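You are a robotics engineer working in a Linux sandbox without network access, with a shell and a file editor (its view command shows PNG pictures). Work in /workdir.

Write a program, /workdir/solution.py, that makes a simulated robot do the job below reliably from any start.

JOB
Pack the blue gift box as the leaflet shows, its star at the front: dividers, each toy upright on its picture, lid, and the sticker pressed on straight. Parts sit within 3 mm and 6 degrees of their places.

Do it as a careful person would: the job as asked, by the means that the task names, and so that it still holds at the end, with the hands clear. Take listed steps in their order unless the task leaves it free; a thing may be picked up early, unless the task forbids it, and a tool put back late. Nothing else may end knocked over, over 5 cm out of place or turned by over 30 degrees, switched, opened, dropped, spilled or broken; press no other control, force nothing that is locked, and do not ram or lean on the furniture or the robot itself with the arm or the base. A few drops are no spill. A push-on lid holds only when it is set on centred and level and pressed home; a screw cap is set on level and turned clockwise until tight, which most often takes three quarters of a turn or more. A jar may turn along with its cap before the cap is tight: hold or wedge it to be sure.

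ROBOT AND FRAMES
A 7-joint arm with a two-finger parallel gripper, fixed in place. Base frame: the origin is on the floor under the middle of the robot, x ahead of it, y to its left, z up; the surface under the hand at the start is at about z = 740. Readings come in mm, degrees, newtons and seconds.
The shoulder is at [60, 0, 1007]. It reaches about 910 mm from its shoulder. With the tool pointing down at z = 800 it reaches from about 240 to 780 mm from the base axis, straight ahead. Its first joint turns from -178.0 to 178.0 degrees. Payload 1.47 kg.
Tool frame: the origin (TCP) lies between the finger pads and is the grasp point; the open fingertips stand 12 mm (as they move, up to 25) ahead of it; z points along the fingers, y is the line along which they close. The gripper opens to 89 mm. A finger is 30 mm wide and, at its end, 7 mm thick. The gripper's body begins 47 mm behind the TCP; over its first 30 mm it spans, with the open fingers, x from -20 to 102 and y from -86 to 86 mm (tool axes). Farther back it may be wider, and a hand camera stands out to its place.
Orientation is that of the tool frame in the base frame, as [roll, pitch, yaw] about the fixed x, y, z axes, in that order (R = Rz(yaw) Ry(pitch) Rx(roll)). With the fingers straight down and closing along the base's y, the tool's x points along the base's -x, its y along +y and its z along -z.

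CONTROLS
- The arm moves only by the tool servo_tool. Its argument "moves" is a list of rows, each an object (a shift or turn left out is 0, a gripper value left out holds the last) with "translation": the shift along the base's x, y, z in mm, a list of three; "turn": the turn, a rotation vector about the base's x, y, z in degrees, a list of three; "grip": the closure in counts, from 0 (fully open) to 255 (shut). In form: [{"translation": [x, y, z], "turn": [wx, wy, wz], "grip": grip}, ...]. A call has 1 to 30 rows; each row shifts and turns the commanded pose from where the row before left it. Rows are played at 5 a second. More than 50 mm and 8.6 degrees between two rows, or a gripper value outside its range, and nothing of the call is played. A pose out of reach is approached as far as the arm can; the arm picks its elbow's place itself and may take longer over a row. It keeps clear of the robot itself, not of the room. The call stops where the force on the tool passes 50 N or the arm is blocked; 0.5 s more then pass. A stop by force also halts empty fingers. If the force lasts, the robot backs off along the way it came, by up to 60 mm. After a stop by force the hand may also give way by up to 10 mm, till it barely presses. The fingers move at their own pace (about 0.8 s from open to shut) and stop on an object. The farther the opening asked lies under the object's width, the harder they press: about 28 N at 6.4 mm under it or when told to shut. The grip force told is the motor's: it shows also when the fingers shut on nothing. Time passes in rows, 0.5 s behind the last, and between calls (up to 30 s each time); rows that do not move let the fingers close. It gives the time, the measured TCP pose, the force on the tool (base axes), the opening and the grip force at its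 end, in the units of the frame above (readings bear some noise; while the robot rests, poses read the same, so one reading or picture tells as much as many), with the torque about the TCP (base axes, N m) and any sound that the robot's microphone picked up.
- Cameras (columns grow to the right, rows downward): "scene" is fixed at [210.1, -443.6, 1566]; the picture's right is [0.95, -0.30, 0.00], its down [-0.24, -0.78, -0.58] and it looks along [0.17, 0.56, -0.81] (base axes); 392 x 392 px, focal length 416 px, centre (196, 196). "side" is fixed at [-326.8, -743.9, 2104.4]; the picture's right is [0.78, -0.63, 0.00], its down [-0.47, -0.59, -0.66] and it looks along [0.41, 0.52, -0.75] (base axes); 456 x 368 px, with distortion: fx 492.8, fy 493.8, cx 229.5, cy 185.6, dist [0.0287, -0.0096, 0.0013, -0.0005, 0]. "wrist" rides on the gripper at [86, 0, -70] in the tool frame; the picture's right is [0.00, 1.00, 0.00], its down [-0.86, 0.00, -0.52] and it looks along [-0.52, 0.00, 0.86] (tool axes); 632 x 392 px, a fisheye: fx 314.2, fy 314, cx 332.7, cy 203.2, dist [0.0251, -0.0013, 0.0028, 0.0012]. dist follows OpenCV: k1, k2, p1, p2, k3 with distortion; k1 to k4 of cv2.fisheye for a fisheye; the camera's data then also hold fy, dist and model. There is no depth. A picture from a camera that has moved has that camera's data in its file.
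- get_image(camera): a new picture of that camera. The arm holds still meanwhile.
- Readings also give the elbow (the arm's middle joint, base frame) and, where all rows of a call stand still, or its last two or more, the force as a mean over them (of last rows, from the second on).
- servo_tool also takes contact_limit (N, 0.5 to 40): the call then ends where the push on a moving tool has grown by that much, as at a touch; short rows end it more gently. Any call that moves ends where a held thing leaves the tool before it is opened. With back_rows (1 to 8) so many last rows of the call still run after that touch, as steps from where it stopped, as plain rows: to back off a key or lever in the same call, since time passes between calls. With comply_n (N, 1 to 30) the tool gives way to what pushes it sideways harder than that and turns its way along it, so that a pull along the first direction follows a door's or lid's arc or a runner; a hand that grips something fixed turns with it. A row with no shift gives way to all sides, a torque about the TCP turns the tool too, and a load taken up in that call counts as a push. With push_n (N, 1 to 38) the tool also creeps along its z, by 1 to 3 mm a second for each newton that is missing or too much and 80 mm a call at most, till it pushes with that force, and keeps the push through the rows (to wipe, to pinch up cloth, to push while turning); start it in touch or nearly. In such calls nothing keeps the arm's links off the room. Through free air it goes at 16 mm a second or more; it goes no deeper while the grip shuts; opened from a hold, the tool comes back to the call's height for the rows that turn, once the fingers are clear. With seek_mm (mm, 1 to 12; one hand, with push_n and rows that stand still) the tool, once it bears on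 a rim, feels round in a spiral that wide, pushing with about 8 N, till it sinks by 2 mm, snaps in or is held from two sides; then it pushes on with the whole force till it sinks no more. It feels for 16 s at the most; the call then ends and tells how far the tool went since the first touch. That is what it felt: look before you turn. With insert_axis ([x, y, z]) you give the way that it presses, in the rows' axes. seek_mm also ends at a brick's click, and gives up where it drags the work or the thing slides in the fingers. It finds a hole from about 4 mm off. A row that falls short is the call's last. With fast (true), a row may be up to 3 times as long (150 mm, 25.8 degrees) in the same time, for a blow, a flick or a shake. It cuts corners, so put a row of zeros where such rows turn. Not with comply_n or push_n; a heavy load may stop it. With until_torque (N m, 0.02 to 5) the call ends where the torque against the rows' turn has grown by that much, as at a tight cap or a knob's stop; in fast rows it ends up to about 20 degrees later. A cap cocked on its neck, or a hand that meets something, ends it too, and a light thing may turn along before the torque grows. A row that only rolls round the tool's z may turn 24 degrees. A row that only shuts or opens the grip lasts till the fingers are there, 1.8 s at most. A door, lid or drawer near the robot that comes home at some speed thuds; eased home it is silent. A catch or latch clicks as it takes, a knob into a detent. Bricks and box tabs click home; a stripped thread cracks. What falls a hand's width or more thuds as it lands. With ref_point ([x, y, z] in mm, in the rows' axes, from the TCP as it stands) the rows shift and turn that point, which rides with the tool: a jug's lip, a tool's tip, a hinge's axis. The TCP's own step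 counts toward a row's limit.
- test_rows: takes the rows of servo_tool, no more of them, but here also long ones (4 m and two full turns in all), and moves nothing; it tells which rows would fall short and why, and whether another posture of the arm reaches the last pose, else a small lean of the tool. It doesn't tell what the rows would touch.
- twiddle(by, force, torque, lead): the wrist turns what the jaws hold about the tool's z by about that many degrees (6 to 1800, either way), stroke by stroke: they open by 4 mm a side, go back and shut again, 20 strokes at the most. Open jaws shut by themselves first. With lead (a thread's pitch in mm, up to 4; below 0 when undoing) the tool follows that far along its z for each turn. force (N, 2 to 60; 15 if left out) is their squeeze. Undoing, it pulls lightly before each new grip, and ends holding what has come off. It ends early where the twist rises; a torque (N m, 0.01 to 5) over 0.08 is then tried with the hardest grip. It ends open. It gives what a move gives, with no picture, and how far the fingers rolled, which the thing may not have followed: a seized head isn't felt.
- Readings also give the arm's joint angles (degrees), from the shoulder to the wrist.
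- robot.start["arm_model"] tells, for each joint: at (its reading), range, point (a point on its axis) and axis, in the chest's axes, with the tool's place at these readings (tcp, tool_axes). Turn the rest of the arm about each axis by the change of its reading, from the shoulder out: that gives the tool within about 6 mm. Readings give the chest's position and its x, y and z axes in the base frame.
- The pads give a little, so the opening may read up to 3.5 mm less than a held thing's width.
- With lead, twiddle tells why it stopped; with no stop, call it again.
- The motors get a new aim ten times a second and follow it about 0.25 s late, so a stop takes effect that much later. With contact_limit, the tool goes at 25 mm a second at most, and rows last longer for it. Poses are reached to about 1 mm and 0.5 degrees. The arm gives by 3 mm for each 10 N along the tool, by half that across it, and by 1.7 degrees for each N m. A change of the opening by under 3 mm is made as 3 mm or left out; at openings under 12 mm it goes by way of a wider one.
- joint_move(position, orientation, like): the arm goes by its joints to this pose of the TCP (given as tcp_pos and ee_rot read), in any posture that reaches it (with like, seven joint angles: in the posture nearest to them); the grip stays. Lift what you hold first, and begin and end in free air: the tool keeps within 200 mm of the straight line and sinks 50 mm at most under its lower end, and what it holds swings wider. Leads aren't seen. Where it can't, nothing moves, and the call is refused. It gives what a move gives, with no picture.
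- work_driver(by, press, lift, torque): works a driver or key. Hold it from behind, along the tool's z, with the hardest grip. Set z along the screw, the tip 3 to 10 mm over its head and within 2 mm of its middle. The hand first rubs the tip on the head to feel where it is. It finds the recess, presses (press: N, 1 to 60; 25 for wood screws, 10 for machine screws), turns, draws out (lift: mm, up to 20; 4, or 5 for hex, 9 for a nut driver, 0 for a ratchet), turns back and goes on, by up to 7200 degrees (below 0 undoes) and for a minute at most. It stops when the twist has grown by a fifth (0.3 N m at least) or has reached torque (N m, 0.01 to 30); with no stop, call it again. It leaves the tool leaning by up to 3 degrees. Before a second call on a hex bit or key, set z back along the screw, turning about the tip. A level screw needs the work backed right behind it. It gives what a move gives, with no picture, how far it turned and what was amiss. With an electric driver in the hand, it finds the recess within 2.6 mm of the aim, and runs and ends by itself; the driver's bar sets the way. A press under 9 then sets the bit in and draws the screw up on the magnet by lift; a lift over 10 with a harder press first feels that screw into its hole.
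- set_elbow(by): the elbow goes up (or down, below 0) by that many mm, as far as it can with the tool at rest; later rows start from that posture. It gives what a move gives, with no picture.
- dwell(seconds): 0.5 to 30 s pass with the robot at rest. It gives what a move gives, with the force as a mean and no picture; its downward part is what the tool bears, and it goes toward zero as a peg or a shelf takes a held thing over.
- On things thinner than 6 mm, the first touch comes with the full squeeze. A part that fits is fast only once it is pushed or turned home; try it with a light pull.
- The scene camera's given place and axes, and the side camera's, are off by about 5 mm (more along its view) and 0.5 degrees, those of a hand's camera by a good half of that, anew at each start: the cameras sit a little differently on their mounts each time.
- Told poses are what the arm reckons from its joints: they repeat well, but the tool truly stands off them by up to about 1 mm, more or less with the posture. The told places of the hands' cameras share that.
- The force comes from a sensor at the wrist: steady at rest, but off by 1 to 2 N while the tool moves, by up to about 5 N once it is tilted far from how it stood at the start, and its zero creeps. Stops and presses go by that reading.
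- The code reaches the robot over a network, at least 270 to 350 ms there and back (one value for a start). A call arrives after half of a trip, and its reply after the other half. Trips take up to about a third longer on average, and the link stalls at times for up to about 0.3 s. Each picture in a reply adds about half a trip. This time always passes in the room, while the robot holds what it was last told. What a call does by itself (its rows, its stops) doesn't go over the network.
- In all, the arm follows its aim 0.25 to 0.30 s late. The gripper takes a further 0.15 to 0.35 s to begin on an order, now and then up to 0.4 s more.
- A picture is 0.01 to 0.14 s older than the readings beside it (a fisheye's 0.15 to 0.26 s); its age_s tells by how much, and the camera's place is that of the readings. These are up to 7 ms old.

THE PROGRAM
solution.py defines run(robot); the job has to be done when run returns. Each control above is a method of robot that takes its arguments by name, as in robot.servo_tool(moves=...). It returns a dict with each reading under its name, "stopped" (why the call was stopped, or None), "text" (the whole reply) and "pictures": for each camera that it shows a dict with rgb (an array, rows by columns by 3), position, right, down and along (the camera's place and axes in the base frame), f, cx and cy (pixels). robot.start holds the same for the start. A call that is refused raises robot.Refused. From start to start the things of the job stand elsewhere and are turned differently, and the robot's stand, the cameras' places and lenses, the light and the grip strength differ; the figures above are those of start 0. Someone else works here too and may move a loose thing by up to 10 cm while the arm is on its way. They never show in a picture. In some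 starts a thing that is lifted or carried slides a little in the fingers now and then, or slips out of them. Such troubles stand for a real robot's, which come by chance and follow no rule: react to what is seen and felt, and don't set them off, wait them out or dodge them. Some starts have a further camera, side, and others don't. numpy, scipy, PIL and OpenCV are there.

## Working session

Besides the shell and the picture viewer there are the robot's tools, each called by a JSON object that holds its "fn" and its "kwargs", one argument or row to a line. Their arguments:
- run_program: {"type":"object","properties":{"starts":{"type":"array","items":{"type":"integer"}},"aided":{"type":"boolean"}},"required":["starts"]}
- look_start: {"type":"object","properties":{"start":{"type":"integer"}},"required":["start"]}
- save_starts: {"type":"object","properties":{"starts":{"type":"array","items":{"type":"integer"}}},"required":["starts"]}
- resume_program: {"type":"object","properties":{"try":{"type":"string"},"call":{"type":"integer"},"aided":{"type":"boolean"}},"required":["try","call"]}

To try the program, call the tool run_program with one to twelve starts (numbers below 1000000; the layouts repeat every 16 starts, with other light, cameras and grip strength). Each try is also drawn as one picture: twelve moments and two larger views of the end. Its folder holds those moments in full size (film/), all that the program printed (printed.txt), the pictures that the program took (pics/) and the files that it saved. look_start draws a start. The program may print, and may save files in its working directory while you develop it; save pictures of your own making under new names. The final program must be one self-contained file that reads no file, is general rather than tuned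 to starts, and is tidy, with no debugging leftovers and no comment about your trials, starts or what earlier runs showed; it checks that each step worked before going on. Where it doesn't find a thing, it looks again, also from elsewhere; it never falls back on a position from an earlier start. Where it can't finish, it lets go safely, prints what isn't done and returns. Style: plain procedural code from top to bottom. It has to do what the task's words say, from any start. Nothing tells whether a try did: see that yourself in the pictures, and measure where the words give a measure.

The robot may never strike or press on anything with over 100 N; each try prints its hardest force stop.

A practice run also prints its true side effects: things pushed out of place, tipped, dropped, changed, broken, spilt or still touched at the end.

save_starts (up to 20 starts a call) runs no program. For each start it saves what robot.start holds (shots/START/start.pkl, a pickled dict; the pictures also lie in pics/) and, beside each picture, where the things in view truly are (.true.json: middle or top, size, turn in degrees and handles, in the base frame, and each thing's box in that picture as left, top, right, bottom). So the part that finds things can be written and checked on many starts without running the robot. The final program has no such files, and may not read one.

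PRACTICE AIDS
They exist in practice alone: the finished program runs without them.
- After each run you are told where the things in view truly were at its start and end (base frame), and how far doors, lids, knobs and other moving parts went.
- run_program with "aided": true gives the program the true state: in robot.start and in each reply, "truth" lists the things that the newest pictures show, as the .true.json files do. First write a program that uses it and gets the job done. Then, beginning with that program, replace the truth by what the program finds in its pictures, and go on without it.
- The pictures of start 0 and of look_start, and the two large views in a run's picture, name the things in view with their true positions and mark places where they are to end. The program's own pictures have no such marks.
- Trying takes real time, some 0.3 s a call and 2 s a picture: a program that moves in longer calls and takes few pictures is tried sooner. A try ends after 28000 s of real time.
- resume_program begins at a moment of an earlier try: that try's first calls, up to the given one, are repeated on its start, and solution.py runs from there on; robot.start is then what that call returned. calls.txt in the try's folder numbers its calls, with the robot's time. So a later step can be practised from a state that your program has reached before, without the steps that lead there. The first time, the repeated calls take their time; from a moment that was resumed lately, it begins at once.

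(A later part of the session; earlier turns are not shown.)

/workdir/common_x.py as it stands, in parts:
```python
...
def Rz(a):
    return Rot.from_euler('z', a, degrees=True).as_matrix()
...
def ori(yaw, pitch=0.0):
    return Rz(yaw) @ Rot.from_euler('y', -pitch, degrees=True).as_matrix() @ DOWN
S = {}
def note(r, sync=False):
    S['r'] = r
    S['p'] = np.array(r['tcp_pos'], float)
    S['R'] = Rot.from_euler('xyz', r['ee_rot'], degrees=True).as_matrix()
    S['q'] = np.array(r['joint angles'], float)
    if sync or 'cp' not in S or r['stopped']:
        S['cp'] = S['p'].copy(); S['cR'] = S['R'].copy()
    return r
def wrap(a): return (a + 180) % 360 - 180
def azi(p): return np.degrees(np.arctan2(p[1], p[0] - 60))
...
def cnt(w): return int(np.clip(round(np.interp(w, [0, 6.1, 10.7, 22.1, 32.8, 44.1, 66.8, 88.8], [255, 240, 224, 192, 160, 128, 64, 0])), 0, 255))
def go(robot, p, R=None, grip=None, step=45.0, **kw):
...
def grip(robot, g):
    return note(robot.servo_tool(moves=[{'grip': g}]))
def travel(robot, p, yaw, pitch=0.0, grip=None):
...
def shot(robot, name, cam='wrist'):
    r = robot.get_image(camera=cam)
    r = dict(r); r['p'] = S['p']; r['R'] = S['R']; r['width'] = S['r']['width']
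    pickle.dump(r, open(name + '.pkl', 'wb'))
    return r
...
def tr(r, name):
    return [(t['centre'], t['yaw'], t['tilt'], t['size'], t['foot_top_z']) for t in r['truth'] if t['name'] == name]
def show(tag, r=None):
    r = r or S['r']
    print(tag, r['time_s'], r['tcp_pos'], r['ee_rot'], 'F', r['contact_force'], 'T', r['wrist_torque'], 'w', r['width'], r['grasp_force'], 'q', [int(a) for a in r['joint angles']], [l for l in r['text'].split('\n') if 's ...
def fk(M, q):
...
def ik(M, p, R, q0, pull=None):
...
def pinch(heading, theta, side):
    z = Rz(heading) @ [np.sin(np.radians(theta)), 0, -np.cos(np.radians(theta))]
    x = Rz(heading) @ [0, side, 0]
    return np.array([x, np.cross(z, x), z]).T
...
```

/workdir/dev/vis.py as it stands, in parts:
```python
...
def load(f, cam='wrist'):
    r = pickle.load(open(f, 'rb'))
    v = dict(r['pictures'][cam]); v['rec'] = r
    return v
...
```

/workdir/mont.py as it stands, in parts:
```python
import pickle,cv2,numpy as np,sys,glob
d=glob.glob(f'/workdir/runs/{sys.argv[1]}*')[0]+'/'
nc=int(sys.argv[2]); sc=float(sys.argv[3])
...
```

View /workdir/v/t.png

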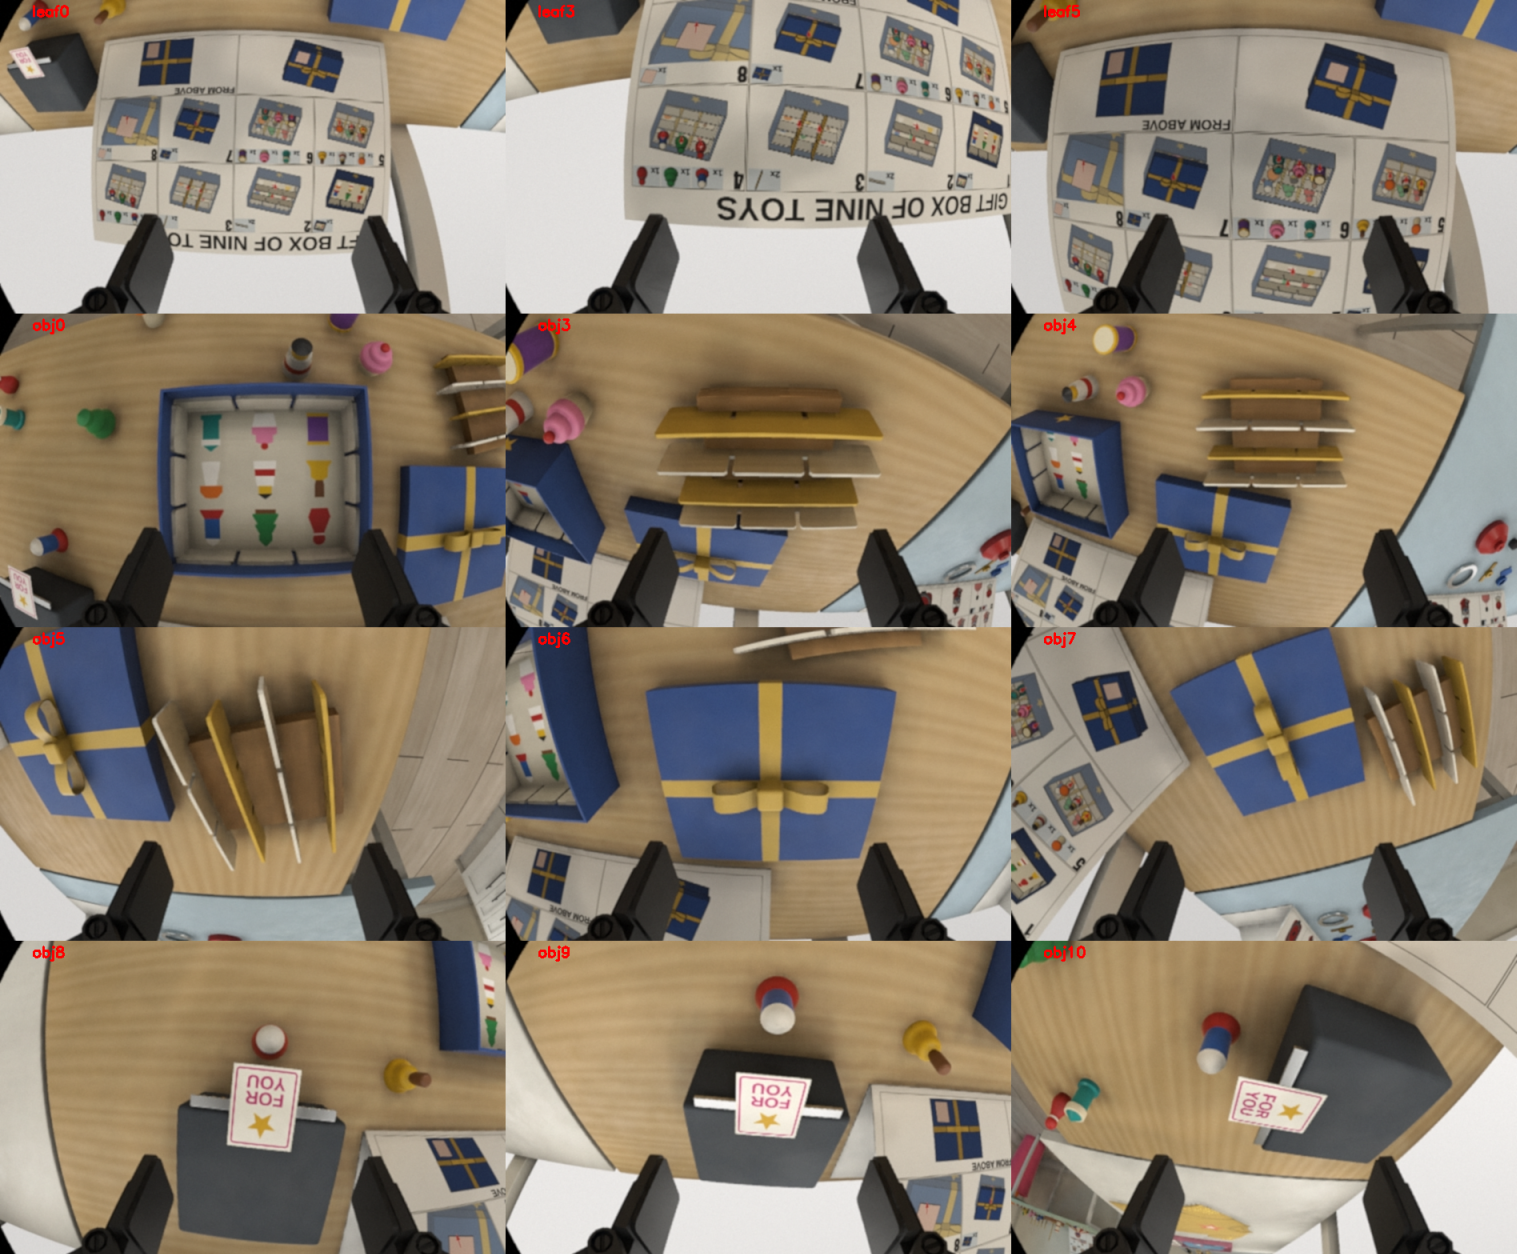

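```bash
cd /workdir; python3 -c "
import pickle,cv2,numpy as np
O=[]
for i in range(16):
    s=pickle.load(open(f'shots/{i}/start.pkl','rb'))
    a=s['pictures']['scene']['rgb'][:,:,::-1].copy(); cv2.putText(a,str(i),(5,25),0,.8,(0,0,255),2); O.append(a)
    p=s['tcp_pos']; print(i,p,s['ee_rot'],'az',round(np.degrees(np.arctan2(p[1],p[0]-60))),'r',round(np.hypot(p[1],p[0]-60)),list(s['pictures']),s['pictures']['scene']['position'],a.shape,s['pictures']['wrist']['rgb'].shape,s['pictures']['wrist']['f'])
cv2.imwrite('v/t.png',np.vstack([np.hstack(O[i:i+4]) for i in range(0,16,4)]))
from common_x import *
M=s['arm_model']
for q4 in (0,20,40,60,80,100,120,140,160,170,176):
    print(q4, np.linalg.norm(fk(M,[0,0,0,q4,0,0,0])[2][5]-[60,0,1007]).round(),end='; ')
"
```

```text
0 [393.4, 345.4, 1073.3] [-180.0, 0.0, -179.9] az 46 r 480 ['scene', 'wrist', 'side'] [ 210.1 -443.6 1566. ] (392, 392, 3) (392, 632, 3) 314.2
1 [456.0, -80.9, 1049.8] [180.0, 0.0, -179.9] az -12 r 404 ['scene', 'wrist', 'side'] [-368.8  942.7 1566.7] (392, 392, 3) (392, 632, 3) 314.2
2 [442.2, 249.7, 1063.4] [-180.0, 0.0, 180.0] az 33 r 457 ['scene', 'wrist', 'side'] [-342.   454.1 1595.7] (392, 392, 3) (392, 632, 3) 314.2
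3 [82.8, 510.1, 1015.9] [179.9, -0.1, 179.8] az 87 r 511 ['scene', 'wrist', 'side'] [ 561.7 -144.9 1456.2] (392, 392, 3) (392, 632, 3) 314.2
4 [42.6, 372.2, 990.5] [-180.0, -0.1, 179.9] az 93 r 373 ['scene', 'wrist', 'side'] [ 506.4 -586.6 1555.7] (392, 392, 3) (392, 632, 3) 314.2
5 [349.6, 146.4, 1028.1] [179.9, 0.0, 180.0] az 27 r 325 ['scene', 'wrist', 'side'] [-175.1 1017.7 1762. ] (392, 392, 3) (392, 632, 3) 314.2
6 [446.1, 292.1, 1001.2] [-179.9, -0.1, -179.9] az 37 r 484 ['scene', 'wrist', 'side'] [ 240.9 -286.9 1587.8] (392, 392, 3) (392, 632, 3) 314.2
7 [374.4, 368.1, 1043.3] [180.0, 0.0, -180.0] az 49 r 484 ['scene', 'wrist', 'side'] [ -67.7  889.3 1872.2] (392, 392, 3) (392, 632, 3) 314.2
8 [428.4, 21.8, 1083.5] [180.0, 0.0, 180.0] az 3 r 369 ['scene', 'wrist', 'side'] [-105.1  878.  1376.9] (392, 392, 3) (392, 632, 3) 314.2
9 [460.7, -40.1, 1010.5] [-180.0, -0.1, 179.8] az -6 r 403 ['scene', 'wrist', 'side'] [  37.  -556.8 1429.6] (392, 392, 3) (392, 632, 3) 314.2
10 [81.1, 510.6, 1060.0] [-180.0, 0.0, -180.0] az 88 r 511 ['scene', 'wrist', 'side'] [ 595.4 -501.3 1684.3] (392, 392, 3) (392, 632, 3) 314.2
11 [138.9, 361.8, 1029.8] [180.0, 0.0, 180.0] az 78 r 370 ['scene', 'wrist', 'side'] [ 537.3 -225.5 1507.6] (392, 392, 3) (392, 632, 3) 314.2
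12 [188.2, 317.0, 1089.3] [-180.0, 0.0, -179.9] az 68 r 342 ['scene', 'wrist', 'side'] [ 164.8 -414.2 1567.3] (392, 392, 3) (392, 632, 3) 314.2
13 [455.2, 85.6, 1031.3] [180.0, 0.0, 179.9] az 12 r 404 ['scene', 'wrist', 'side'] [-999.9  741.4 1956.2] (392, 392, 3) (392, 632, 3) 314.2
14 [309.6, 377.3, 1083.3] [-180.0, 0.0, 180.0] az 57 r 452 ['scene', 'wrist', 'side'] [-616.8  615.  1733.8] (392, 392, 3) (392, 632, 3) 314.2
15 [479.1, 17.3, 1082.3] [180.0, 0.0, -179.9] az 2 r 419 ['scene', 'wrist', 'side'] [ 183.7  797.2 1521. ] (392, 392, 3) (392, 632, 3) 314.2
0 636.0; 20 649.0; 40 642.0; 60 615.0; 80 571.0; 100 509.0; 120 431.0; 140 342.0; 160 243.0; 170 191.0; 176 160.0; 
```

View /workdir/v/t.png

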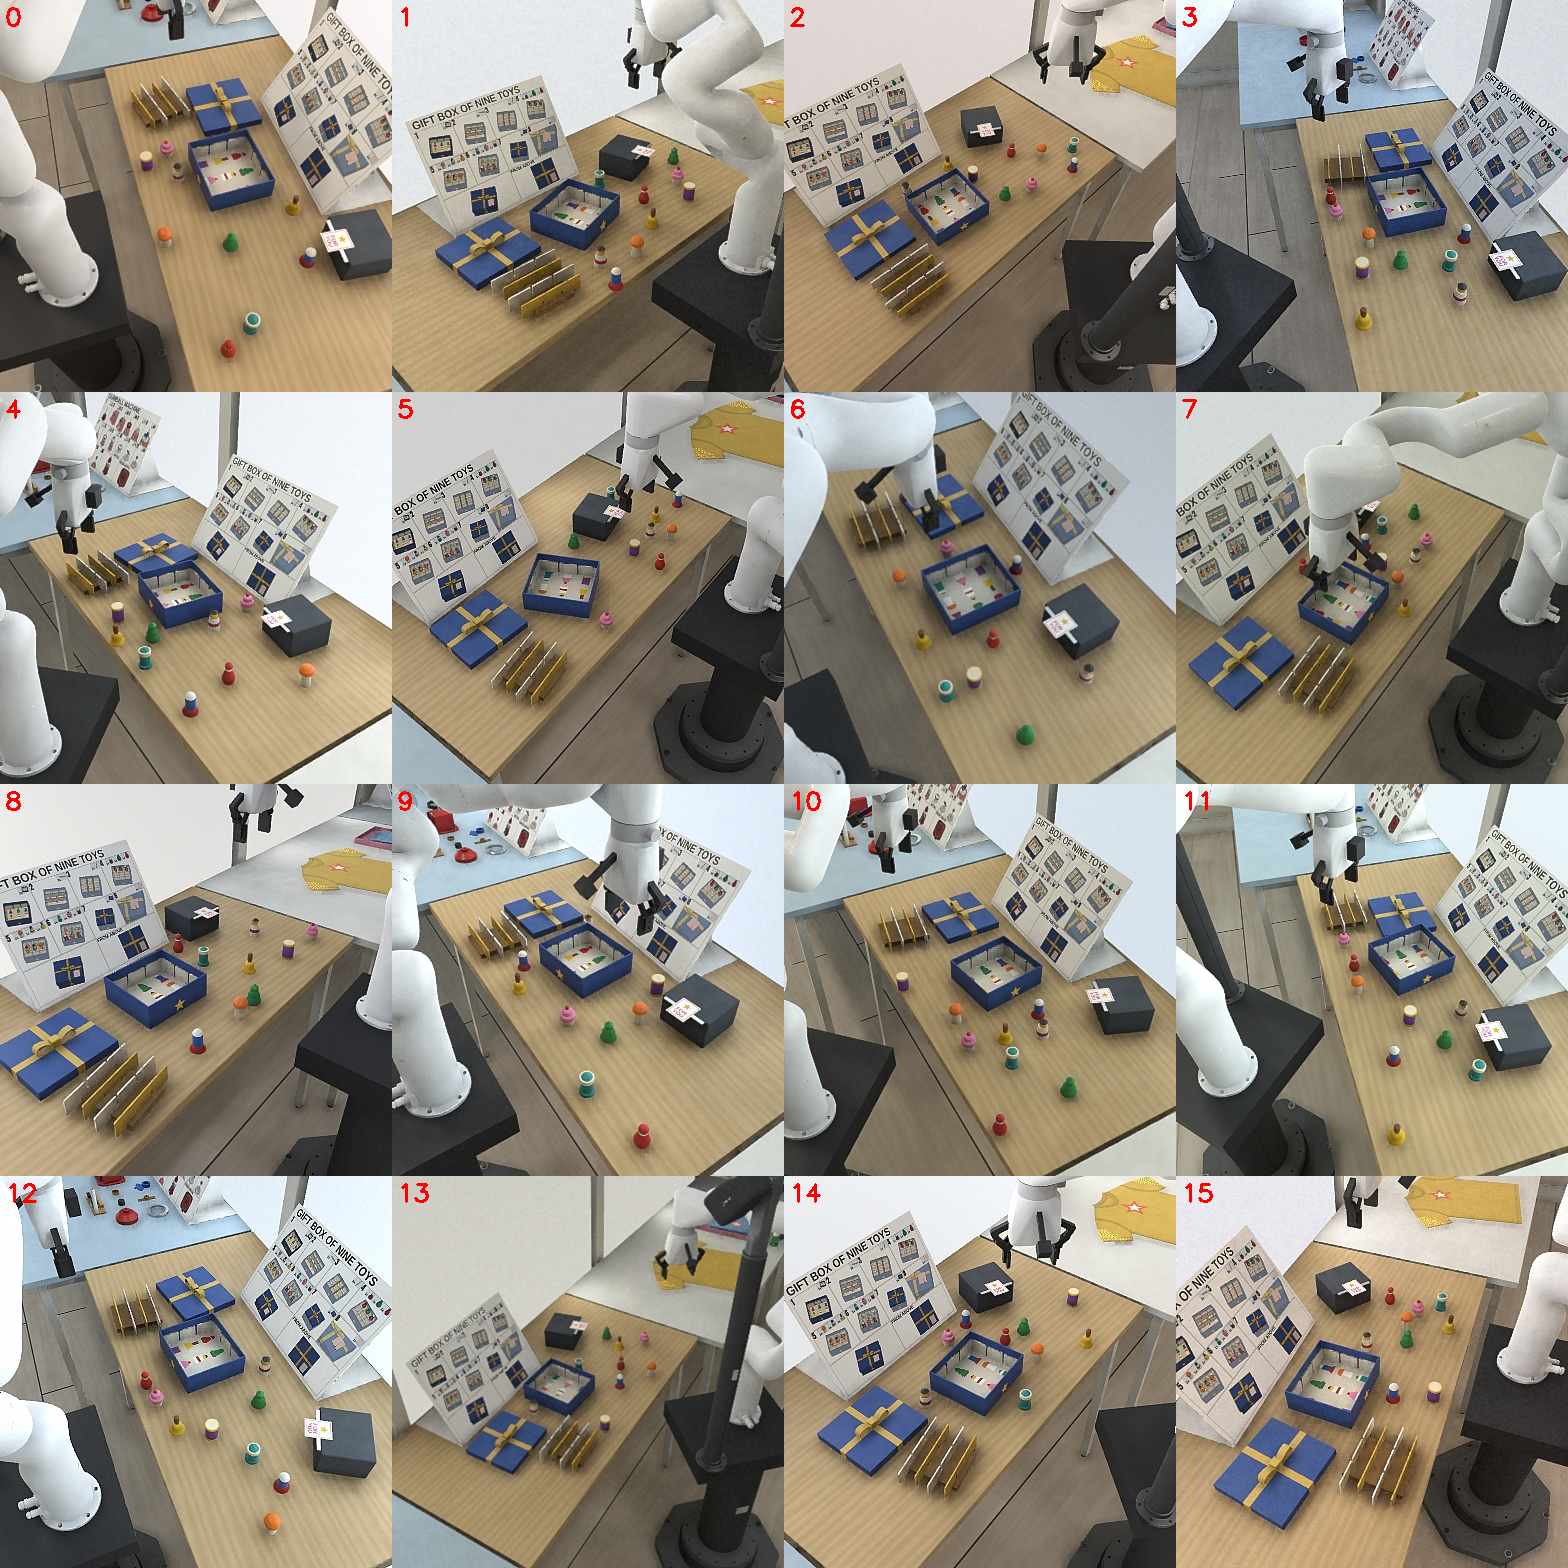

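```bash
cd /workdir; cat > dev/k3.py <<'E'
import sys; sys.path.insert(0,'/workdir')
from common_x import *
import json,glob
def truth(i):
    T={}
    for f in glob.glob(f'/workdir/shots/{i}/pics/*.true.json'):
        for t in json.load(open(f))['things']: T[t['name']]=t
    return T
def path(M,q,P,R,n=25):
    p0,R0,_,_=fk(M,q); w=Rot.from_matrix(R@R0.T).as_rotvec(); sv=1e9
    for k in range(1,n+1):
        q,e,pts=ik(M,p0+(P-p0)*k/n,Rot.from_rotvec(w*k/n).as_matrix()@R0,q)
    return q,e
if __name__=='__main__':
  M=pickle.load(open('/workdir/shots/0/start.pkl','rb'))['arm_model']
  for i in range(16):
    t=truth(i)['gift sticker']; c=np.array(t['centre'],float); h=t['yaw']+90
    print(i,'r',round(np.hypot(c[0]-60,c[1])),'rel',round(wrap(h-azi(c))),end=' ')
    for th in (30,45):
        R=pinch(h,th,1); P=c+Rz(h)@[-13,0,0]-24.4*R[:,2]
        q,e,_=ik(M,P+[0,0,80],ori(h-90),[azi(P),10,0,110,0,60,-90])
        q,e=path(M,q,P,R,12)
        print('|',th,q.round().astype(int),round(e,1),end=' ')
    print()
E
python3 dev/k3.py
```

```text
0 r 562 rel 6 | 30 [ -24   14   14  138   15   -2 -111] 0.0 | 45 [ -49   23   38  147    9  -30 -113] 0.0 
1 r 434 rel 30 | 30 [  16   -7  -33  154   64   13 -172] 58.9 | 45 [  58  -42  -87  165   26  -15 -172] 0.0 
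2 r 635 rel -29 | 30 [ 68  27 -23 117 -26  15 -31] 0.0 | 45 [ 99  40 -57 123 -42  -5  -2] 0.0 
3 r 672 rel 4 | 30 [ 37  29   5 113   4   8 -99] 0.0 | 45 [  29   32   13  123    2  -19 -101] 0.0 
4 r 584 rel -5 | 30 [ 52  17  -9 134  -9   0 -75] 0.0 | 45 [ 68  23 -25 142  -4 -28 -75] 0.0 
5 r 449 rel 13 | 30 [  21   -2  -13  152   77    2 -172] 0.0 | 45 [  94  -34  -97  167   21  -37 -142] 0.0 
6 r 562 rel -1 | 30 [  5  13  -2 139  -2  -2 -87] 0.0 | 45 [  9  19  -6 147  -1 -31 -87] 0.0 
7 r 505 rel 7 | 30 [ -17    7   22  145   54   -2 -145] 0.0 | 45 [  90   75  -87  151  132   62 -172] 0.4 
8 r 534 rel -4 | 30 [  9  10 -14 144 -16  -4 -71] 0.0 | 45 [ 34  20 -37 152  -9 -33 -71] 0.0 
9 r 500 rel 25 | 30 [ -27    5   11  142   65   12 -172] 22.3 | 45 [  -3    5  -18  143  113   23 -172] 276.1 
10 r 697 rel -16 | 30 [ 53  34 -13 105 -10  13 -61] 0.0 | 45 [ 73  40 -36 116 -11 -11 -50] 0.0 
11 r 576 rel 6 | 30 [  24   16   12  135   12   -1 -108] 0.0 | 45 [   3   23   31  144    6  -29 -109] 0.0 
12 r 528 rel -23 | 30 [  5  10 -15 138 -59  10 -11] 0.0 | 45 [   2   10   -9  137 -115   19   46] 0.0 
13 r 632 rel 19 | 30 [  20   25   20  120   21    9 -133] 0.0 | 45 [ -11   38   54  129   23  -16 -150] 0.0 
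14 r 645 rel -16 | 30 [ 55  26 -17 118 -16   8 -55] 0.0 | 45 [ 82  37 -46 127 -16 -17 -43] 0.0 
15 r 481 rel -29 | 30 [ -6   2   0 145 -67  16   2] 0.0 | 45 [  -7    3    7  146 -107   26   45] 0.0 
```

```bash
cd /workdir; cat ex2.py | head -30; cat > ex7.py <<'E'
def run(robot):
    r = note(robot.start)
    T = {}
    def upd(r):
        for t in r.get('truth', []):
            T.setdefault(t['name'], {})[tuple(t['centre'])] = t
    upd(r)
    pickle.dump(dict(r), open('start.pkl', 'wb'))
    th = [25, 30, 35, 40][int(r['tcp_pos'][0]) % 4]
    def polar(a, rad, z): return np.array([60 + rad * np.cos(np.radians(a)), rad * np.sin(np.radians(a)), z])
    def arc(p, yaw, pitch=0.0, grip=None):
        a0 = azi(S['p']); a1 = azi(p); n = int(abs(a1 - a0) / 45) + 1
        r0 = np.hypot(S['p'][0] - 60, S['p'][1]); r1 = np.hypot(p[0] - 60, p[1]); z0 = S['p'][2]
        for k in range(1, n + 1):
            a = a0 + (a1 - a0) * k / n
            travel(robot, polar(a, r0 + (r1 - r0) * k / n, z0 + (p[2] - z0) * k / n), yaw + a - a1, pitch, grip)
        e = np.linalg.norm(S['p'] - p)
        if e > 3: print('SHORT', round(e), p, S['q'].round()); note(S['r'], True)
    for k, a in enumerate([110, 80, 50, 20, -10, -40]):
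        arc(polar(a, 430, 1050), a - 90, -10); upd(shot(robot, f'sv{k}'))
    def one(n): return list(T[n].values())[-1]
    b = one('toy gift box'); B = np.array(b['centre'], float); az = azi(B)
    for k, (dy, z, pit) in enumerate([(-60, 930, 0), (-180, 930, 0), (-300, 930, 0), (-270, 1000, -30), (-90, 900, -30), (-180, 1010, 0)]):
        R = ori(az + dy, pit); al = R @ [-.517, 0, .856]
        c = np.r_[B[:2], 790] - al * (z + 70 - 790) / -al[2] * (1 if pit else 0.0) + ([0, 0, z + 70 - 790] if not pit else np.zeros(3))
        if not pit: c = c - Rz(az + dy) @ [86, 0, 0]
        arc(c - R @ [86, 0, -70], az + dy, pit); upd(shot(robot, f'cal{k}'))
    h = 0 if az < 45 else 45
    arc(np.r_[B[:2], 1060] - Rz(h) @ [60, 0, 0], h + (-35 if wrap(h - az) < 0 else 35), 10); shot(robot, 'leaf')
    k = 0
    for n in ('long divider', 'short divider'):
        for t in list(T[n].values())[:2]:
            p = np.r_[t['centre'][:2], 880]; y = t['yaw'] + (180 if abs(wrap(t['yaw'] - azi(p))) < 90 else 0)
            arc(p + [0, 0, 60], y, 0, cnt(20)); go(robot, p); shot(robot, f'div{k}'); k += 1
    t = one('ribboned lid'); p = np.r_[t['centre'][:2], 930]; y = t['yaw'] + (180 if abs(wrap(t['yaw'] - azi(p))) < 90 else 0)
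    go(robot, np.r_[S['cp'][:2], 940])
    arc(p, y, -25 if np.hypot(p[0] - 60, p[1]) > 690 else 0, cnt(36)); shot(robot, 'lid'); print('lid q', S['q'].round())
    arc(np.r_[B[:2], 940], az - 180)
    for n in sorted((n for n in T if 'wooden' in n), key=lambda n: -azi(one(n)['centre'])):
        p = np.r_[one(n)['centre'][:2], 880]
        far = np.hypot(p[0] - 60, p[1]) > 560
        arc(p + [0, 0, 30 * far], azi(p) - (60 if far else [90, 180, 270][len(n) % 3]), 0, cnt(45)); shot(robot, n[7:])
    print('after toys q', S['q'].round())
    t = one('gift sticker'); c = np.array(t['centre'], float); c[2] = 815.5; h = t['yaw'] + 90
    side = 1 if wrap(h - azi(c)) < 0 else -1
    go(robot, np.r_[S['cp'][:2], 930])
    arc(c + [0, 0, 110] - Rz(h) @ [30, 0, 0], h - 90 * side, 0, cnt(32)); r = shot(robot, 'st0')
    c[:2] = tr(r, 'gift sticker')[0][0][:2]
    R = pinch(h, th, side); u = Rz(h) @ [1, 0, 0]; up = np.array([0, 0, 1.])
    P = c - 12 * u + 2 * up - 24.9 * R[:, 2]
    go(robot, P - 20 * u + 40 * up, R); print('th', th, 'side', side, 'rel', round(wrap(h - azi(c))), 'r', round(np.hypot(c[0] - 60, c[1])), 'q', S['q'].round(), 'err', (S['p'] - S['cp']).round(1), np.degrees(Rot.from_matrix(R @ S['R'].T).magnitude()).round(1))
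    go(robot, P - 20 * u, step=15, contact_limit=8); shot(robot, 'st1')
    go(robot, P, step=5); shot(robot, 'st2'); print('q', S['q'].round(), 'err', (S['p'] - S['cp']).round(1))
    grip(robot, cnt(16)); shot(robot, 'st3')
    grip(robot, 255); shot(robot, 'st4'); show('shut')
    for k in range(4): go(robot, S['cp'] + 8 * up - 2 * u, step=3)
    go(robot, S['cp'] + 60 * up, step=10); r = shot(robot, 'st5'); print(tr(r, 'gift sticker'))
    by = b['yaw']; R = pinch(by + 90, 10, side)
    arc(np.r_[B[:2], 950], by + 90 - 90 * side); go(robot, np.r_[B[:2], 870], R)
    print('lay q', S['q'].round(), 'err', (S['p'] - S['cp']).round(1), np.degrees(Rot.from_matrix(R @ S['R'].T).magnitude()).round(1), 'elbow', S['r']['elbow'])
E
cat common_x.py ex7.py > solution.py
```

```text
def run(robot):
    r = note(robot.start)
    travel(robot, [480, -230, 950], -180); show('a')
    for k in range(3):
        note(robot.servo_tool(moves=[{}])); show('zero')
    for d in [0.3, 0.3, 0.3, 0.3, -0.3, -0.3, -0.3, -0.3, 1, 1, -1, -1, 5, -5, 5, -5]:
        note(robot.servo_tool(moves=[{'translation': [d, d, d]}])); show(f'd{d}')
    for d in [0.2, 0.2, 0.2, -0.2, -0.2, -0.2]:
        note(robot.servo_tool(moves=[{'turn': [d, d, d]}])); show(f't{d}')
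    for k in range(3):
        go(robot, [480, -230, 790], ori(180)); show('go')
    for g in [0, 64, 128, 160, 192, 224, 240, 255]:
        note(robot.servo_tool(moves=[{'grip': g}]))
        go(robot, [480, -230, 772], ori(180)); show(f'g{g}')
        r = go(robot, [480, -230, 742], ori(180), step=2, contact_limit=4); show('touch')
        if g == 0: print(r['text'])
        note(robot.dwell(seconds=0.5)); show('dw')
        go(robot, [480, -230, 790], ori(180))
        if g in (128, 224, 255): shot(robot, f'fing{g}')
    go(robot, [480, -230, 920], ori(180), grip=0)
    k = 0
    for yaw in [-45, -135, -225, -315]:
        for el, d in [(10, 190), (35, 190)]:
            p, pitch = campose([479, 163, 770], d, yaw, el)
            travel(robot, [p[0], p[1], 900], yaw, pitch)
            go(robot, p); show(f'box{k}')
            shot(robot, f'box{k}'); k += 1
            go(robot, [p[0], p[1], 900])
```

{"fn": "run_program", "kwargs": {
  "starts": [17,19,22],
  "aided": true
}}

```text
start 17: the program ran to its end; ended at 143 s after 87 calls; force stops 0; side effects: none; picture: runs/011_start17/film.png
truly, at the start (base frame, mm): toy gift box middle [442.0, 187.0, 771.0], turned -75.0 degrees; long divider middle [303.0, 417.0, 763.0], turned -95.0 degrees; short divider middle [269.0, 420.0, 763.0], turned -95.0 degrees; long divider middle [370.0, 411.0, 763.0], turned -95.0 degrees; short divider middle [337.0, 414.0, 763.0], turned -95.0 degrees; wooden skittle middle [379.0, -6.0, 766.0], turned 26.0 degrees; wooden tree middle [453.0, -229.0, 766.0], turned 25.0 degrees; wooden rocket middle [211.0, 285.0, 766.0], turned -143.0 degrees; wooden bell middle [296.0, 58.0, 766.0], turned -89.0 degrees; wooden lighthouse middle [284.0,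 258.0, 766.0], turned 53.0 degrees; wooden toadstool middle [248.0, 174.0, 766.0], turned 85.0 degrees; wooden drum middle [302.0, -101.0, 763.0], turned -166.0 degrees; wooden cupcake middle [375.0, -146.0, 766.0], turned 30.0 degrees; wooden tower middle [519.0, 23.0, 766.0], turned -21.0 degrees; ribboned lid middle [496.0, 420.0, 762.0], turned -89.0 degrees; gift sticker middle [478.0, -115.0, 816.0], turned -75.0 degrees
truly, at the end (base frame, mm): toy gift box middle [442.0, 187.0, 771.0], turned -75.0 degrees; long divider middle [303.0, 417.0, 763.0], turned -95.0 degrees; short divider middle [269.0, 420.0, 763.0], turned -95.0 degrees; long divider middle [370.0, 411.0, 763.0], turned -95.0 degrees; short divider middle [337.0, 414.0, 763.0], turned -95.0 degrees; wooden skittle middle [379.0, -6.0, 766.0], turned 26.0 degrees; wooden tree middle [453.0, -229.0, 766.0], turned 25.0 degrees; wooden rocket middle [211.0, 285.0, 766.0], turned -143.0 degrees; wooden bell middle [296.0, 58.0, 766.0], turned -89.0 degrees; wooden lighthouse middle [284.0, 258.0, 766.0], turned 53.0 degrees; wooden toadstool middle [248.0, 174.0, 766.0], turned 85.0 degrees; wooden drum middle [302.0, -101.0, 763.0], turned -166.0 degrees; wooden cupcake middle [375.0, -146.0, 766.0], turned 30.0 degrees; wooden tower middle [519.0, 23.0, 766.0], turned -21.0 degrees; ribboned lid middle [496.0, 420.0, 762.0], turned -89.0 degrees; gift sticker middle [490.0, -112.0, 815.0], turned -75.0 degrees
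lid q [175. -67. -90.  81. -67.  94. -14.]
SHORT 3 [442. 187. 940.] [122. -62. -72. 125. -57.  87.  45.]
after toys q [ 72. -63. -83. 122. -63.  81. 134.]
th 25 side -1 rel 30 r 434 q [ 55. -85. -78. 151. -82.  67. 102.] err [-1.3  1.  -0.5] 0.1
q [ 60. -84. -86. 149. -90.  63. 105.] err [-1.2  0.3 -0.6]
shut 130.0 [454.9, -120.7, 839.7] [-155.0, 0.1, -74.9] F [-0.1, -0.4, 0.0] T [0.06, -0.02, 0.02] w 0.0 22.2 q [59, -84, -85, 148, -89, 63, 104] 
[([490.0, -112.0, 815.0], -75.0, 0, [44.0, 56.0, 0.0], [815.0, 816.0])]
lay q [113. -48. -81. 139. -63.  59. 146.] err [-0.7 -0.1  0.4] 0.2 elbow [190.1, -175.1, 1209.0]

start 19: the program ran to its end; ended at 141 s after 87 calls; force stops 0; side effects: none; picture: runs/011_start19/film.png
truly, at the start (base frame, mm): toy gift box middle [274.0, 552.0, 771.0], turned -44.0 degrees; long divider middle [35.0, 600.0, 763.0], turned -54.0 degrees; short divider middle [8.0, 580.0, 763.0], turned -54.0 degrees; long divider middle [90.0, 640.0, 763.0], turned -54.0 degrees; short divider middle [63.0, 620.0, 763.0], turned -54.0 degrees; wooden skittle middle [88.0, 474.0, 766.0], turned -151.0 degrees; wooden tree middle [351.0, 375.0, 766.0], turned -34.0 degrees; wooden rocket middle [452.0, 528.0, 766.0], turned -142.0 degrees; wooden bell middle [353.0, 205.0, 766.0], turned -49.0 degrees; wooden lighthouse middle [502.0, 358.0, 766.0], turned -20.0 degrees; wooden toadstool middle [255.0, 393.0, 766.0], turned 73.0 degrees; wooden drum middle [288.0, 307.0, 763.0], turned 162.0 degrees; wooden cupcake middle [136.0, 429.0, 766.0], turned -145.0 degrees; wooden tower middle [451.0, 428.0, 766.0], turned -115.0 degrees; ribboned lid middle [136.0, 779.0, 762.0], turned -45.0 degrees; gift sticker middle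 [562.0, 447.0, 816.0], turned -44.0 degrees
truly, at the end (base frame, mm): toy gift box middle [274.0, 552.0, 771.0], turned -44.0 degrees; long divider middle [35.0, 600.0, 763.0], turned -54.0 degrees; short divider middle [8.0, 580.0, 763.0], turned -54.0 degrees; long divider middle [90.0, 640.0, 763.0], turned -54.0 degrees; short divider middle [63.0, 620.0, 763.0], turned -54.0 degrees; wooden skittle middle [88.0, 474.0, 766.0], turned -151.0 degrees; wooden tree middle [351.0, 375.0, 766.0], turned -34.0 degrees; wooden rocket middle [452.0, 528.0, 766.0], turned -142.0 degrees; wooden bell middle [353.0, 205.0, 766.0], turned -49.0 degrees; wooden lighthouse middle [502.0, 358.0, 766.0], turned -20.0 degrees; wooden toadstool middle [255.0, 393.0, 766.0], turned 73.0 degrees; wooden drum middle [288.0, 307.0, 763.0], turned 162.0 degrees; wooden cupcake middle [136.0, 429.0, 766.0], turned -145.0 degrees; wooden tower middle [451.0, 428.0, 766.0], turned -115.0 degrees; ribboned lid middle [136.0, 779.0, 762.0], turned -45.0 degrees; gift sticker middle [575.0, 460.0, 815.0], turned -42.0 degrees
SHORT 18 [136. 779. 930.] [ 78.  69.  10.  21.   9.  77. -54.]
lid q [ 78.  69.  10.  21.   9.  77. -54.]
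after toys q [ 45. -14. -10. 147.  -4.  47.  93.]
th 30 side -1 rel 4 r 672 q [ 44.  21.  -2. 117.  14.  12.  73.] err [ 0.6 -0.8  0.6] 0.3
q [ 43.  29.  -1. 113.  15.   9.  72.] err [ 1.1 -1.  -0.1]
shut 127.8 [546.0, 428.3, 839.0] [-150.2, -0.1, -43.7] F [0.1, 0.3, 0.0] T [-0.04, 0.0, -0.01] w 0.0 20.9 q [43, 29, 0, 112, 15, 8, 72] 
[([575.0, 460.0, 815.0], -42.0, 0, [44.0, 56.0, 0.0], [815.0, 816.0])]
lay q [ 71.  23.  -2. 106.  -5.  42. 117.] err [ 1.4 -0.7  1.8] 0.3 elbow [113.1, 151.9, 1257.0]

start 22: the program ran to its end; ended at 173 s after 92 calls; force stops 0; side effects: tb label is still touched; picture: runs/011_start22/film.png
truly, at the start (base frame, mm): toy gift box middle [519.0, 231.0, 771.0], turned 179.0 degrees; long divider middle [394.0, 547.0, 763.0], turned -96.0 degrees; short divider middle [360.0, 551.0, 763.0], turned -96.0 degrees; long divider middle [461.0, 540.0, 763.0], turned -96.0 degrees; short divider middle [428.0, 543.0, 763.0], turned -96.0 degrees; wooden skittle middle [498.0, 93.0, 766.0], turned 59.0 degrees; wooden tree middle [448.0, -113.0, 766.0], turned 117.0 degrees; wooden rocket middle [654.0, 242.0, 766.0], turned -61.0 degrees; wooden bell middle [365.0, 170.0, 766.0], turned -152.0 degrees; wooden lighthouse middle [625.0, -72.0, 766.0], turned -131.0 degrees; wooden toadstool middle [387.0, 339.0, 766.0], turned 131.0 degrees; wooden drum middle [418.0, 33.0, 763.0], turned 119.0 degrees; wooden cupcake middle [529.0, 372.0, 766.0], turned 85.0 degrees; wooden tower middle [355.0, 37.0, 766.0], turned 40.0 degrees; ribboned lid middle [592.0, 531.0, 762.0], turned -87.0 degrees; gift sticker middle [621.0, 28.0, 816.0], turned -88.0 degrees
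truly, at the end (base frame, mm): toy gift box middle [519.0, 231.0, 771.0], turned 179.0 degrees; long divider middle [394.0, 547.0, 763.0], turned -96.0 degrees; short divider middle [360.0, 551.0, 763.0], turned -96.0 degrees; long divider middle [461.0, 540.0, 763.0], turned -96.0 degrees; short divider middle [428.0, 543.0, 763.0], turned -96.0 degrees; wooden skittle middle [498.0, 93.0, 766.0], turned 59.0 degrees; wooden tree middle [448.0, -113.0, 766.0], turned 117.0 degrees; wooden rocket middle [654.0, 242.0, 766.0], turned -61.0 degrees; wooden bell middle [365.0, 170.0, 766.0], turned -152.0 degrees; wooden lighthouse middle [625.0, -72.0, 766.0], turned -131.0 degrees; wooden toadstool middle [387.0, 339.0, 766.0], turned 131.0 degrees; wooden drum middle [418.0, 33.0, 763.0], turned 119.0 degrees; wooden cupcake middle [529.0, 372.0, 766.0], turned 85.0 degrees; wooden tower middle [355.0, 37.0, 766.0], turned 40.0 degrees; ribboned lid middle [592.0, 531.0, 762.0], turned -87.0 degrees; gift sticker middle [519.0, 224.0, 830.0], turned 179.0 degrees
SHORT 4 [592. 531. 930.] [ 57.  59. -42.  48.  59.  74. -71.]
lid q [ 57.  59. -42.  48.  59.  74. -71.]
SHORT 4 [387. 339. 880.] [121.  35. -83. 122.  41.  60. -29.]
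after toys q [  75.   48. -100.  134.   53.   68.   50.]
th 35 side 1 rel -1 r 562 q [  41.    6.  -30.  142.   46.   -4. -127.] err [-0.3 -0.4 -1.1] 0.3
q [   3.   14.    4.  142.   18.  -11. -104.] err [-0.5 -0.2 -0.5]
shut 158.5 [594.8, 27.2, 837.4] [145.1, 0.2, 92.3] F [-0.4, -1.0, -0.6] T [0.15, -0.08, 0.1] w 0.3 24.0 q [3, 14, 3, 141, 17, -11, -104] 
[([609.0, 28.0, 898.0], -88.0, 56, [44.0, 56.0, 0.0], [875.0, 921.0])]
lay q [ 42.  18. -14. 110.  -5.  57.  33.] err [-0.6 -0.2 -1.2] 0.2 elbow [172.9, 86.0, 1269.0]
```

```bash
cd /workdir; cat > dev/mo.py <<'E'
import pickle,cv2,numpy as np,sys
# usage: mo.py cols scale x0,y0,x1,y1 run/name ...
nc=int(sys.argv[1]); sc=float(sys.argv[2]); c=[int(a) for a in sys.argv[3].split(',')] if ',' in sys.argv[3] else [0,0,632,392]
def g(n):
    P=pickle.load(open('/workdir/runs/'+n+'.pkl','rb')); P=P['pictures'] if 'pictures' in P else {0:P}
    a=list(P.values())[0]['rgb'][:,:,::-1].copy()
    a=cv2.copyMakeBorder(a,0,392-a.shape[0],0,632-a.shape[1],0)[c[1]:c[3],c[0]:c[2]]
    a=cv2.resize(a,None,fx=sc,fy=sc,interpolation=cv2.INTER_CUBIC if sc>1 else cv2.INTER_AREA)
    cv2.putText(a,n.split('start')[-1],(5,15),0,.5,(0,0,255),1); return a
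O=[g(n) for n in sys.argv[4:]]
while len(O)%nc: O.append(O[0]*0)
cv2.imwrite('/workdir/v/t.png',np.vstack([np.hstack(O[i:i+nc]) for i in range(0,len(O),nc)]))
E
python3 dev/mo.py 5 1.1 190,150,480,392 011_start{17,19,22}/st{1,2,3,4,5}; grep -n "" runs/011_start17/calls.txt | sed -n '1,12p' | cut -c1-200
```

```text
1:1 2.1 s servo_tool
2:2 4.5 s servo_tool
3:3 6.7 s servo_tool
4:4 7.1 s get_image
5:5 9.9 s servo_tool
6:6 10.3 s get_image
7:7 12.4 s servo_tool
8:8 12.7 s get_image
9:9 15.6 s servo_tool
10:10 15.9 s get_image
11:11 18.8 s servo_tool
12:12 19.2 s get_image
```

View /workdir/v/t.png

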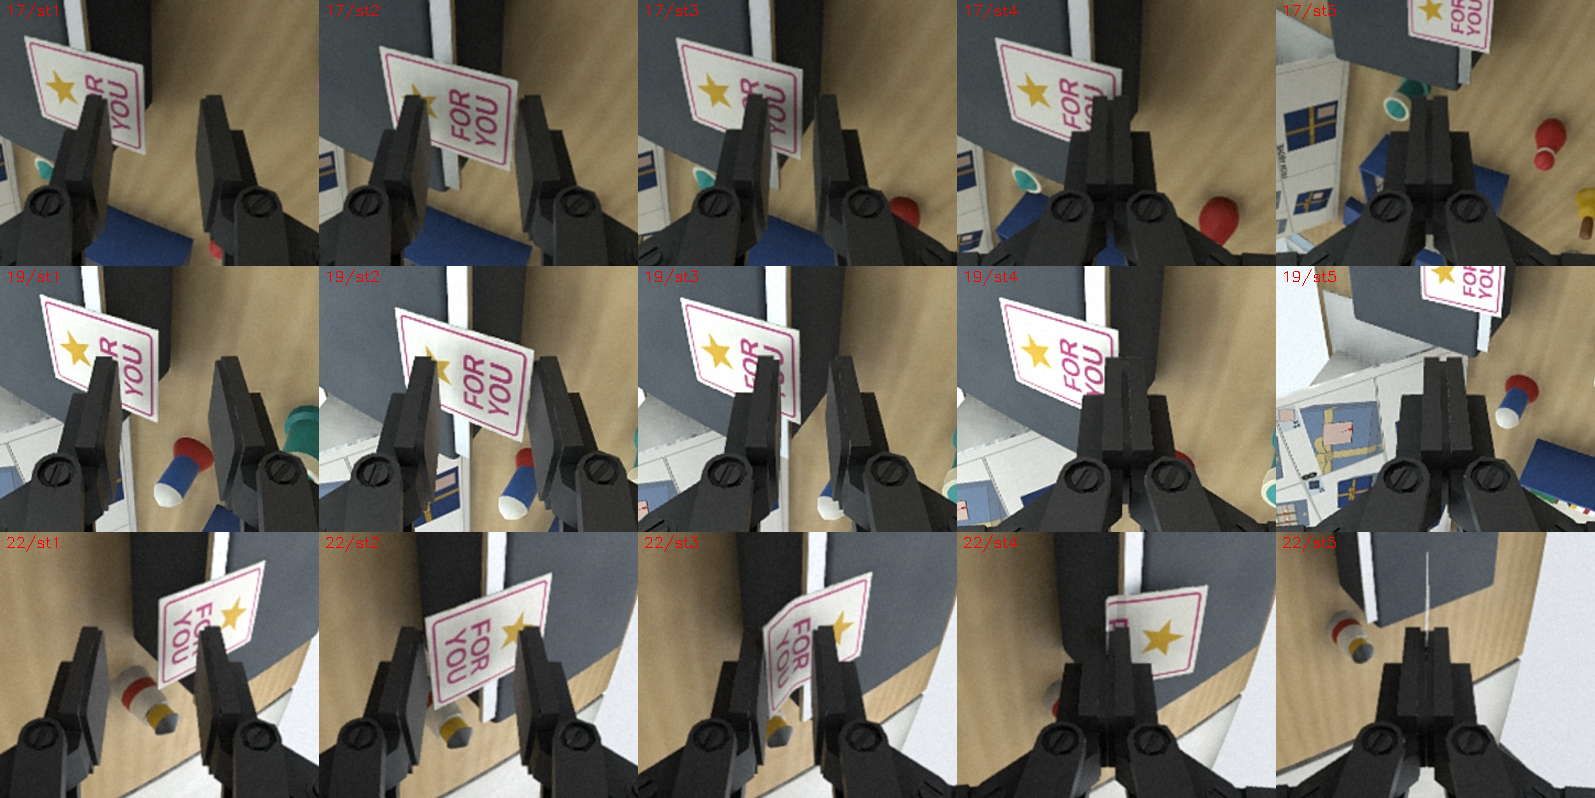

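```bash
cd /workdir; python3 - <<'E'
s=open('ex7.py').read()
s=s.replace("th = [25, 30, 35, 40][int(r['tcp_pos'][0]) % 4]","th = 42")
s=s.replace("""        if e > 3: print('SHORT', round(e), p, S['q'].round()); note(S['r'], True)
""","""        if e > 3: print('SHORT', round(e), p, S['q'].round()); note(S['r'], True)
        if abs(S['q'][2]) > 20:
            q = S['q'].round(); note(robot.set_elbow(by=200), True); print('elbow', q[[0, 2, 6]], S['q'].round()[[0, 2, 6]], round(np.linalg.norm(S['p'] - p), 1))
""")
a=s.index("    P = c - 12 * u"); b=s.index("    grip(robot, 255); shot(robot, 'st4')")
s=s[:a]+"""    P = c - 13 * u + 3 * up - 25.3 * R[:, 2]
    t = np.radians(th); P0 = c + (-29.5 + 8 * np.tan(t) + 9 * np.cos(t)) * u + (-8 + 9 * np.sin(t)) * up - 25.3 * R[:, 2]
    grip(robot, cnt(18))
    go(robot, P0 - 22 * u + 40 * up, R); print('th', th, 'side', side, 'rel', round(wrap(h - azi(c))), 'r', round(np.hypot(c[0] - 60, c[1])), 'q', S['q'].round(), 'err', (S['p'] - S['cp']).round(1), np.degrees(Rot.from_matrix(R @ S['R'].T).magnitude()).round(1))
    go(robot, P0 - 22 * u, step=15, contact_limit=8); shot(robot, 'st1')
    go(robot, P0, step=5); shot(robot, 'st2'); print('q', S['q'].round(), 'err', (S['p'] - S['cp']).round(1))
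    go(robot, P, step=2); shot(robot, 'st3')
"""+s[b:]
s=s.replace("    by = b['yaw']; R","    go(robot, S['cp'] + 20 * up, ori(h - 90 * side)); print('upright q', S['q'].round())\n    by = b['yaw']; R")
open('ex7.py','w').write(s)
E
cat common_x.py ex7.py > solution.py
```

```text
(no output)
```

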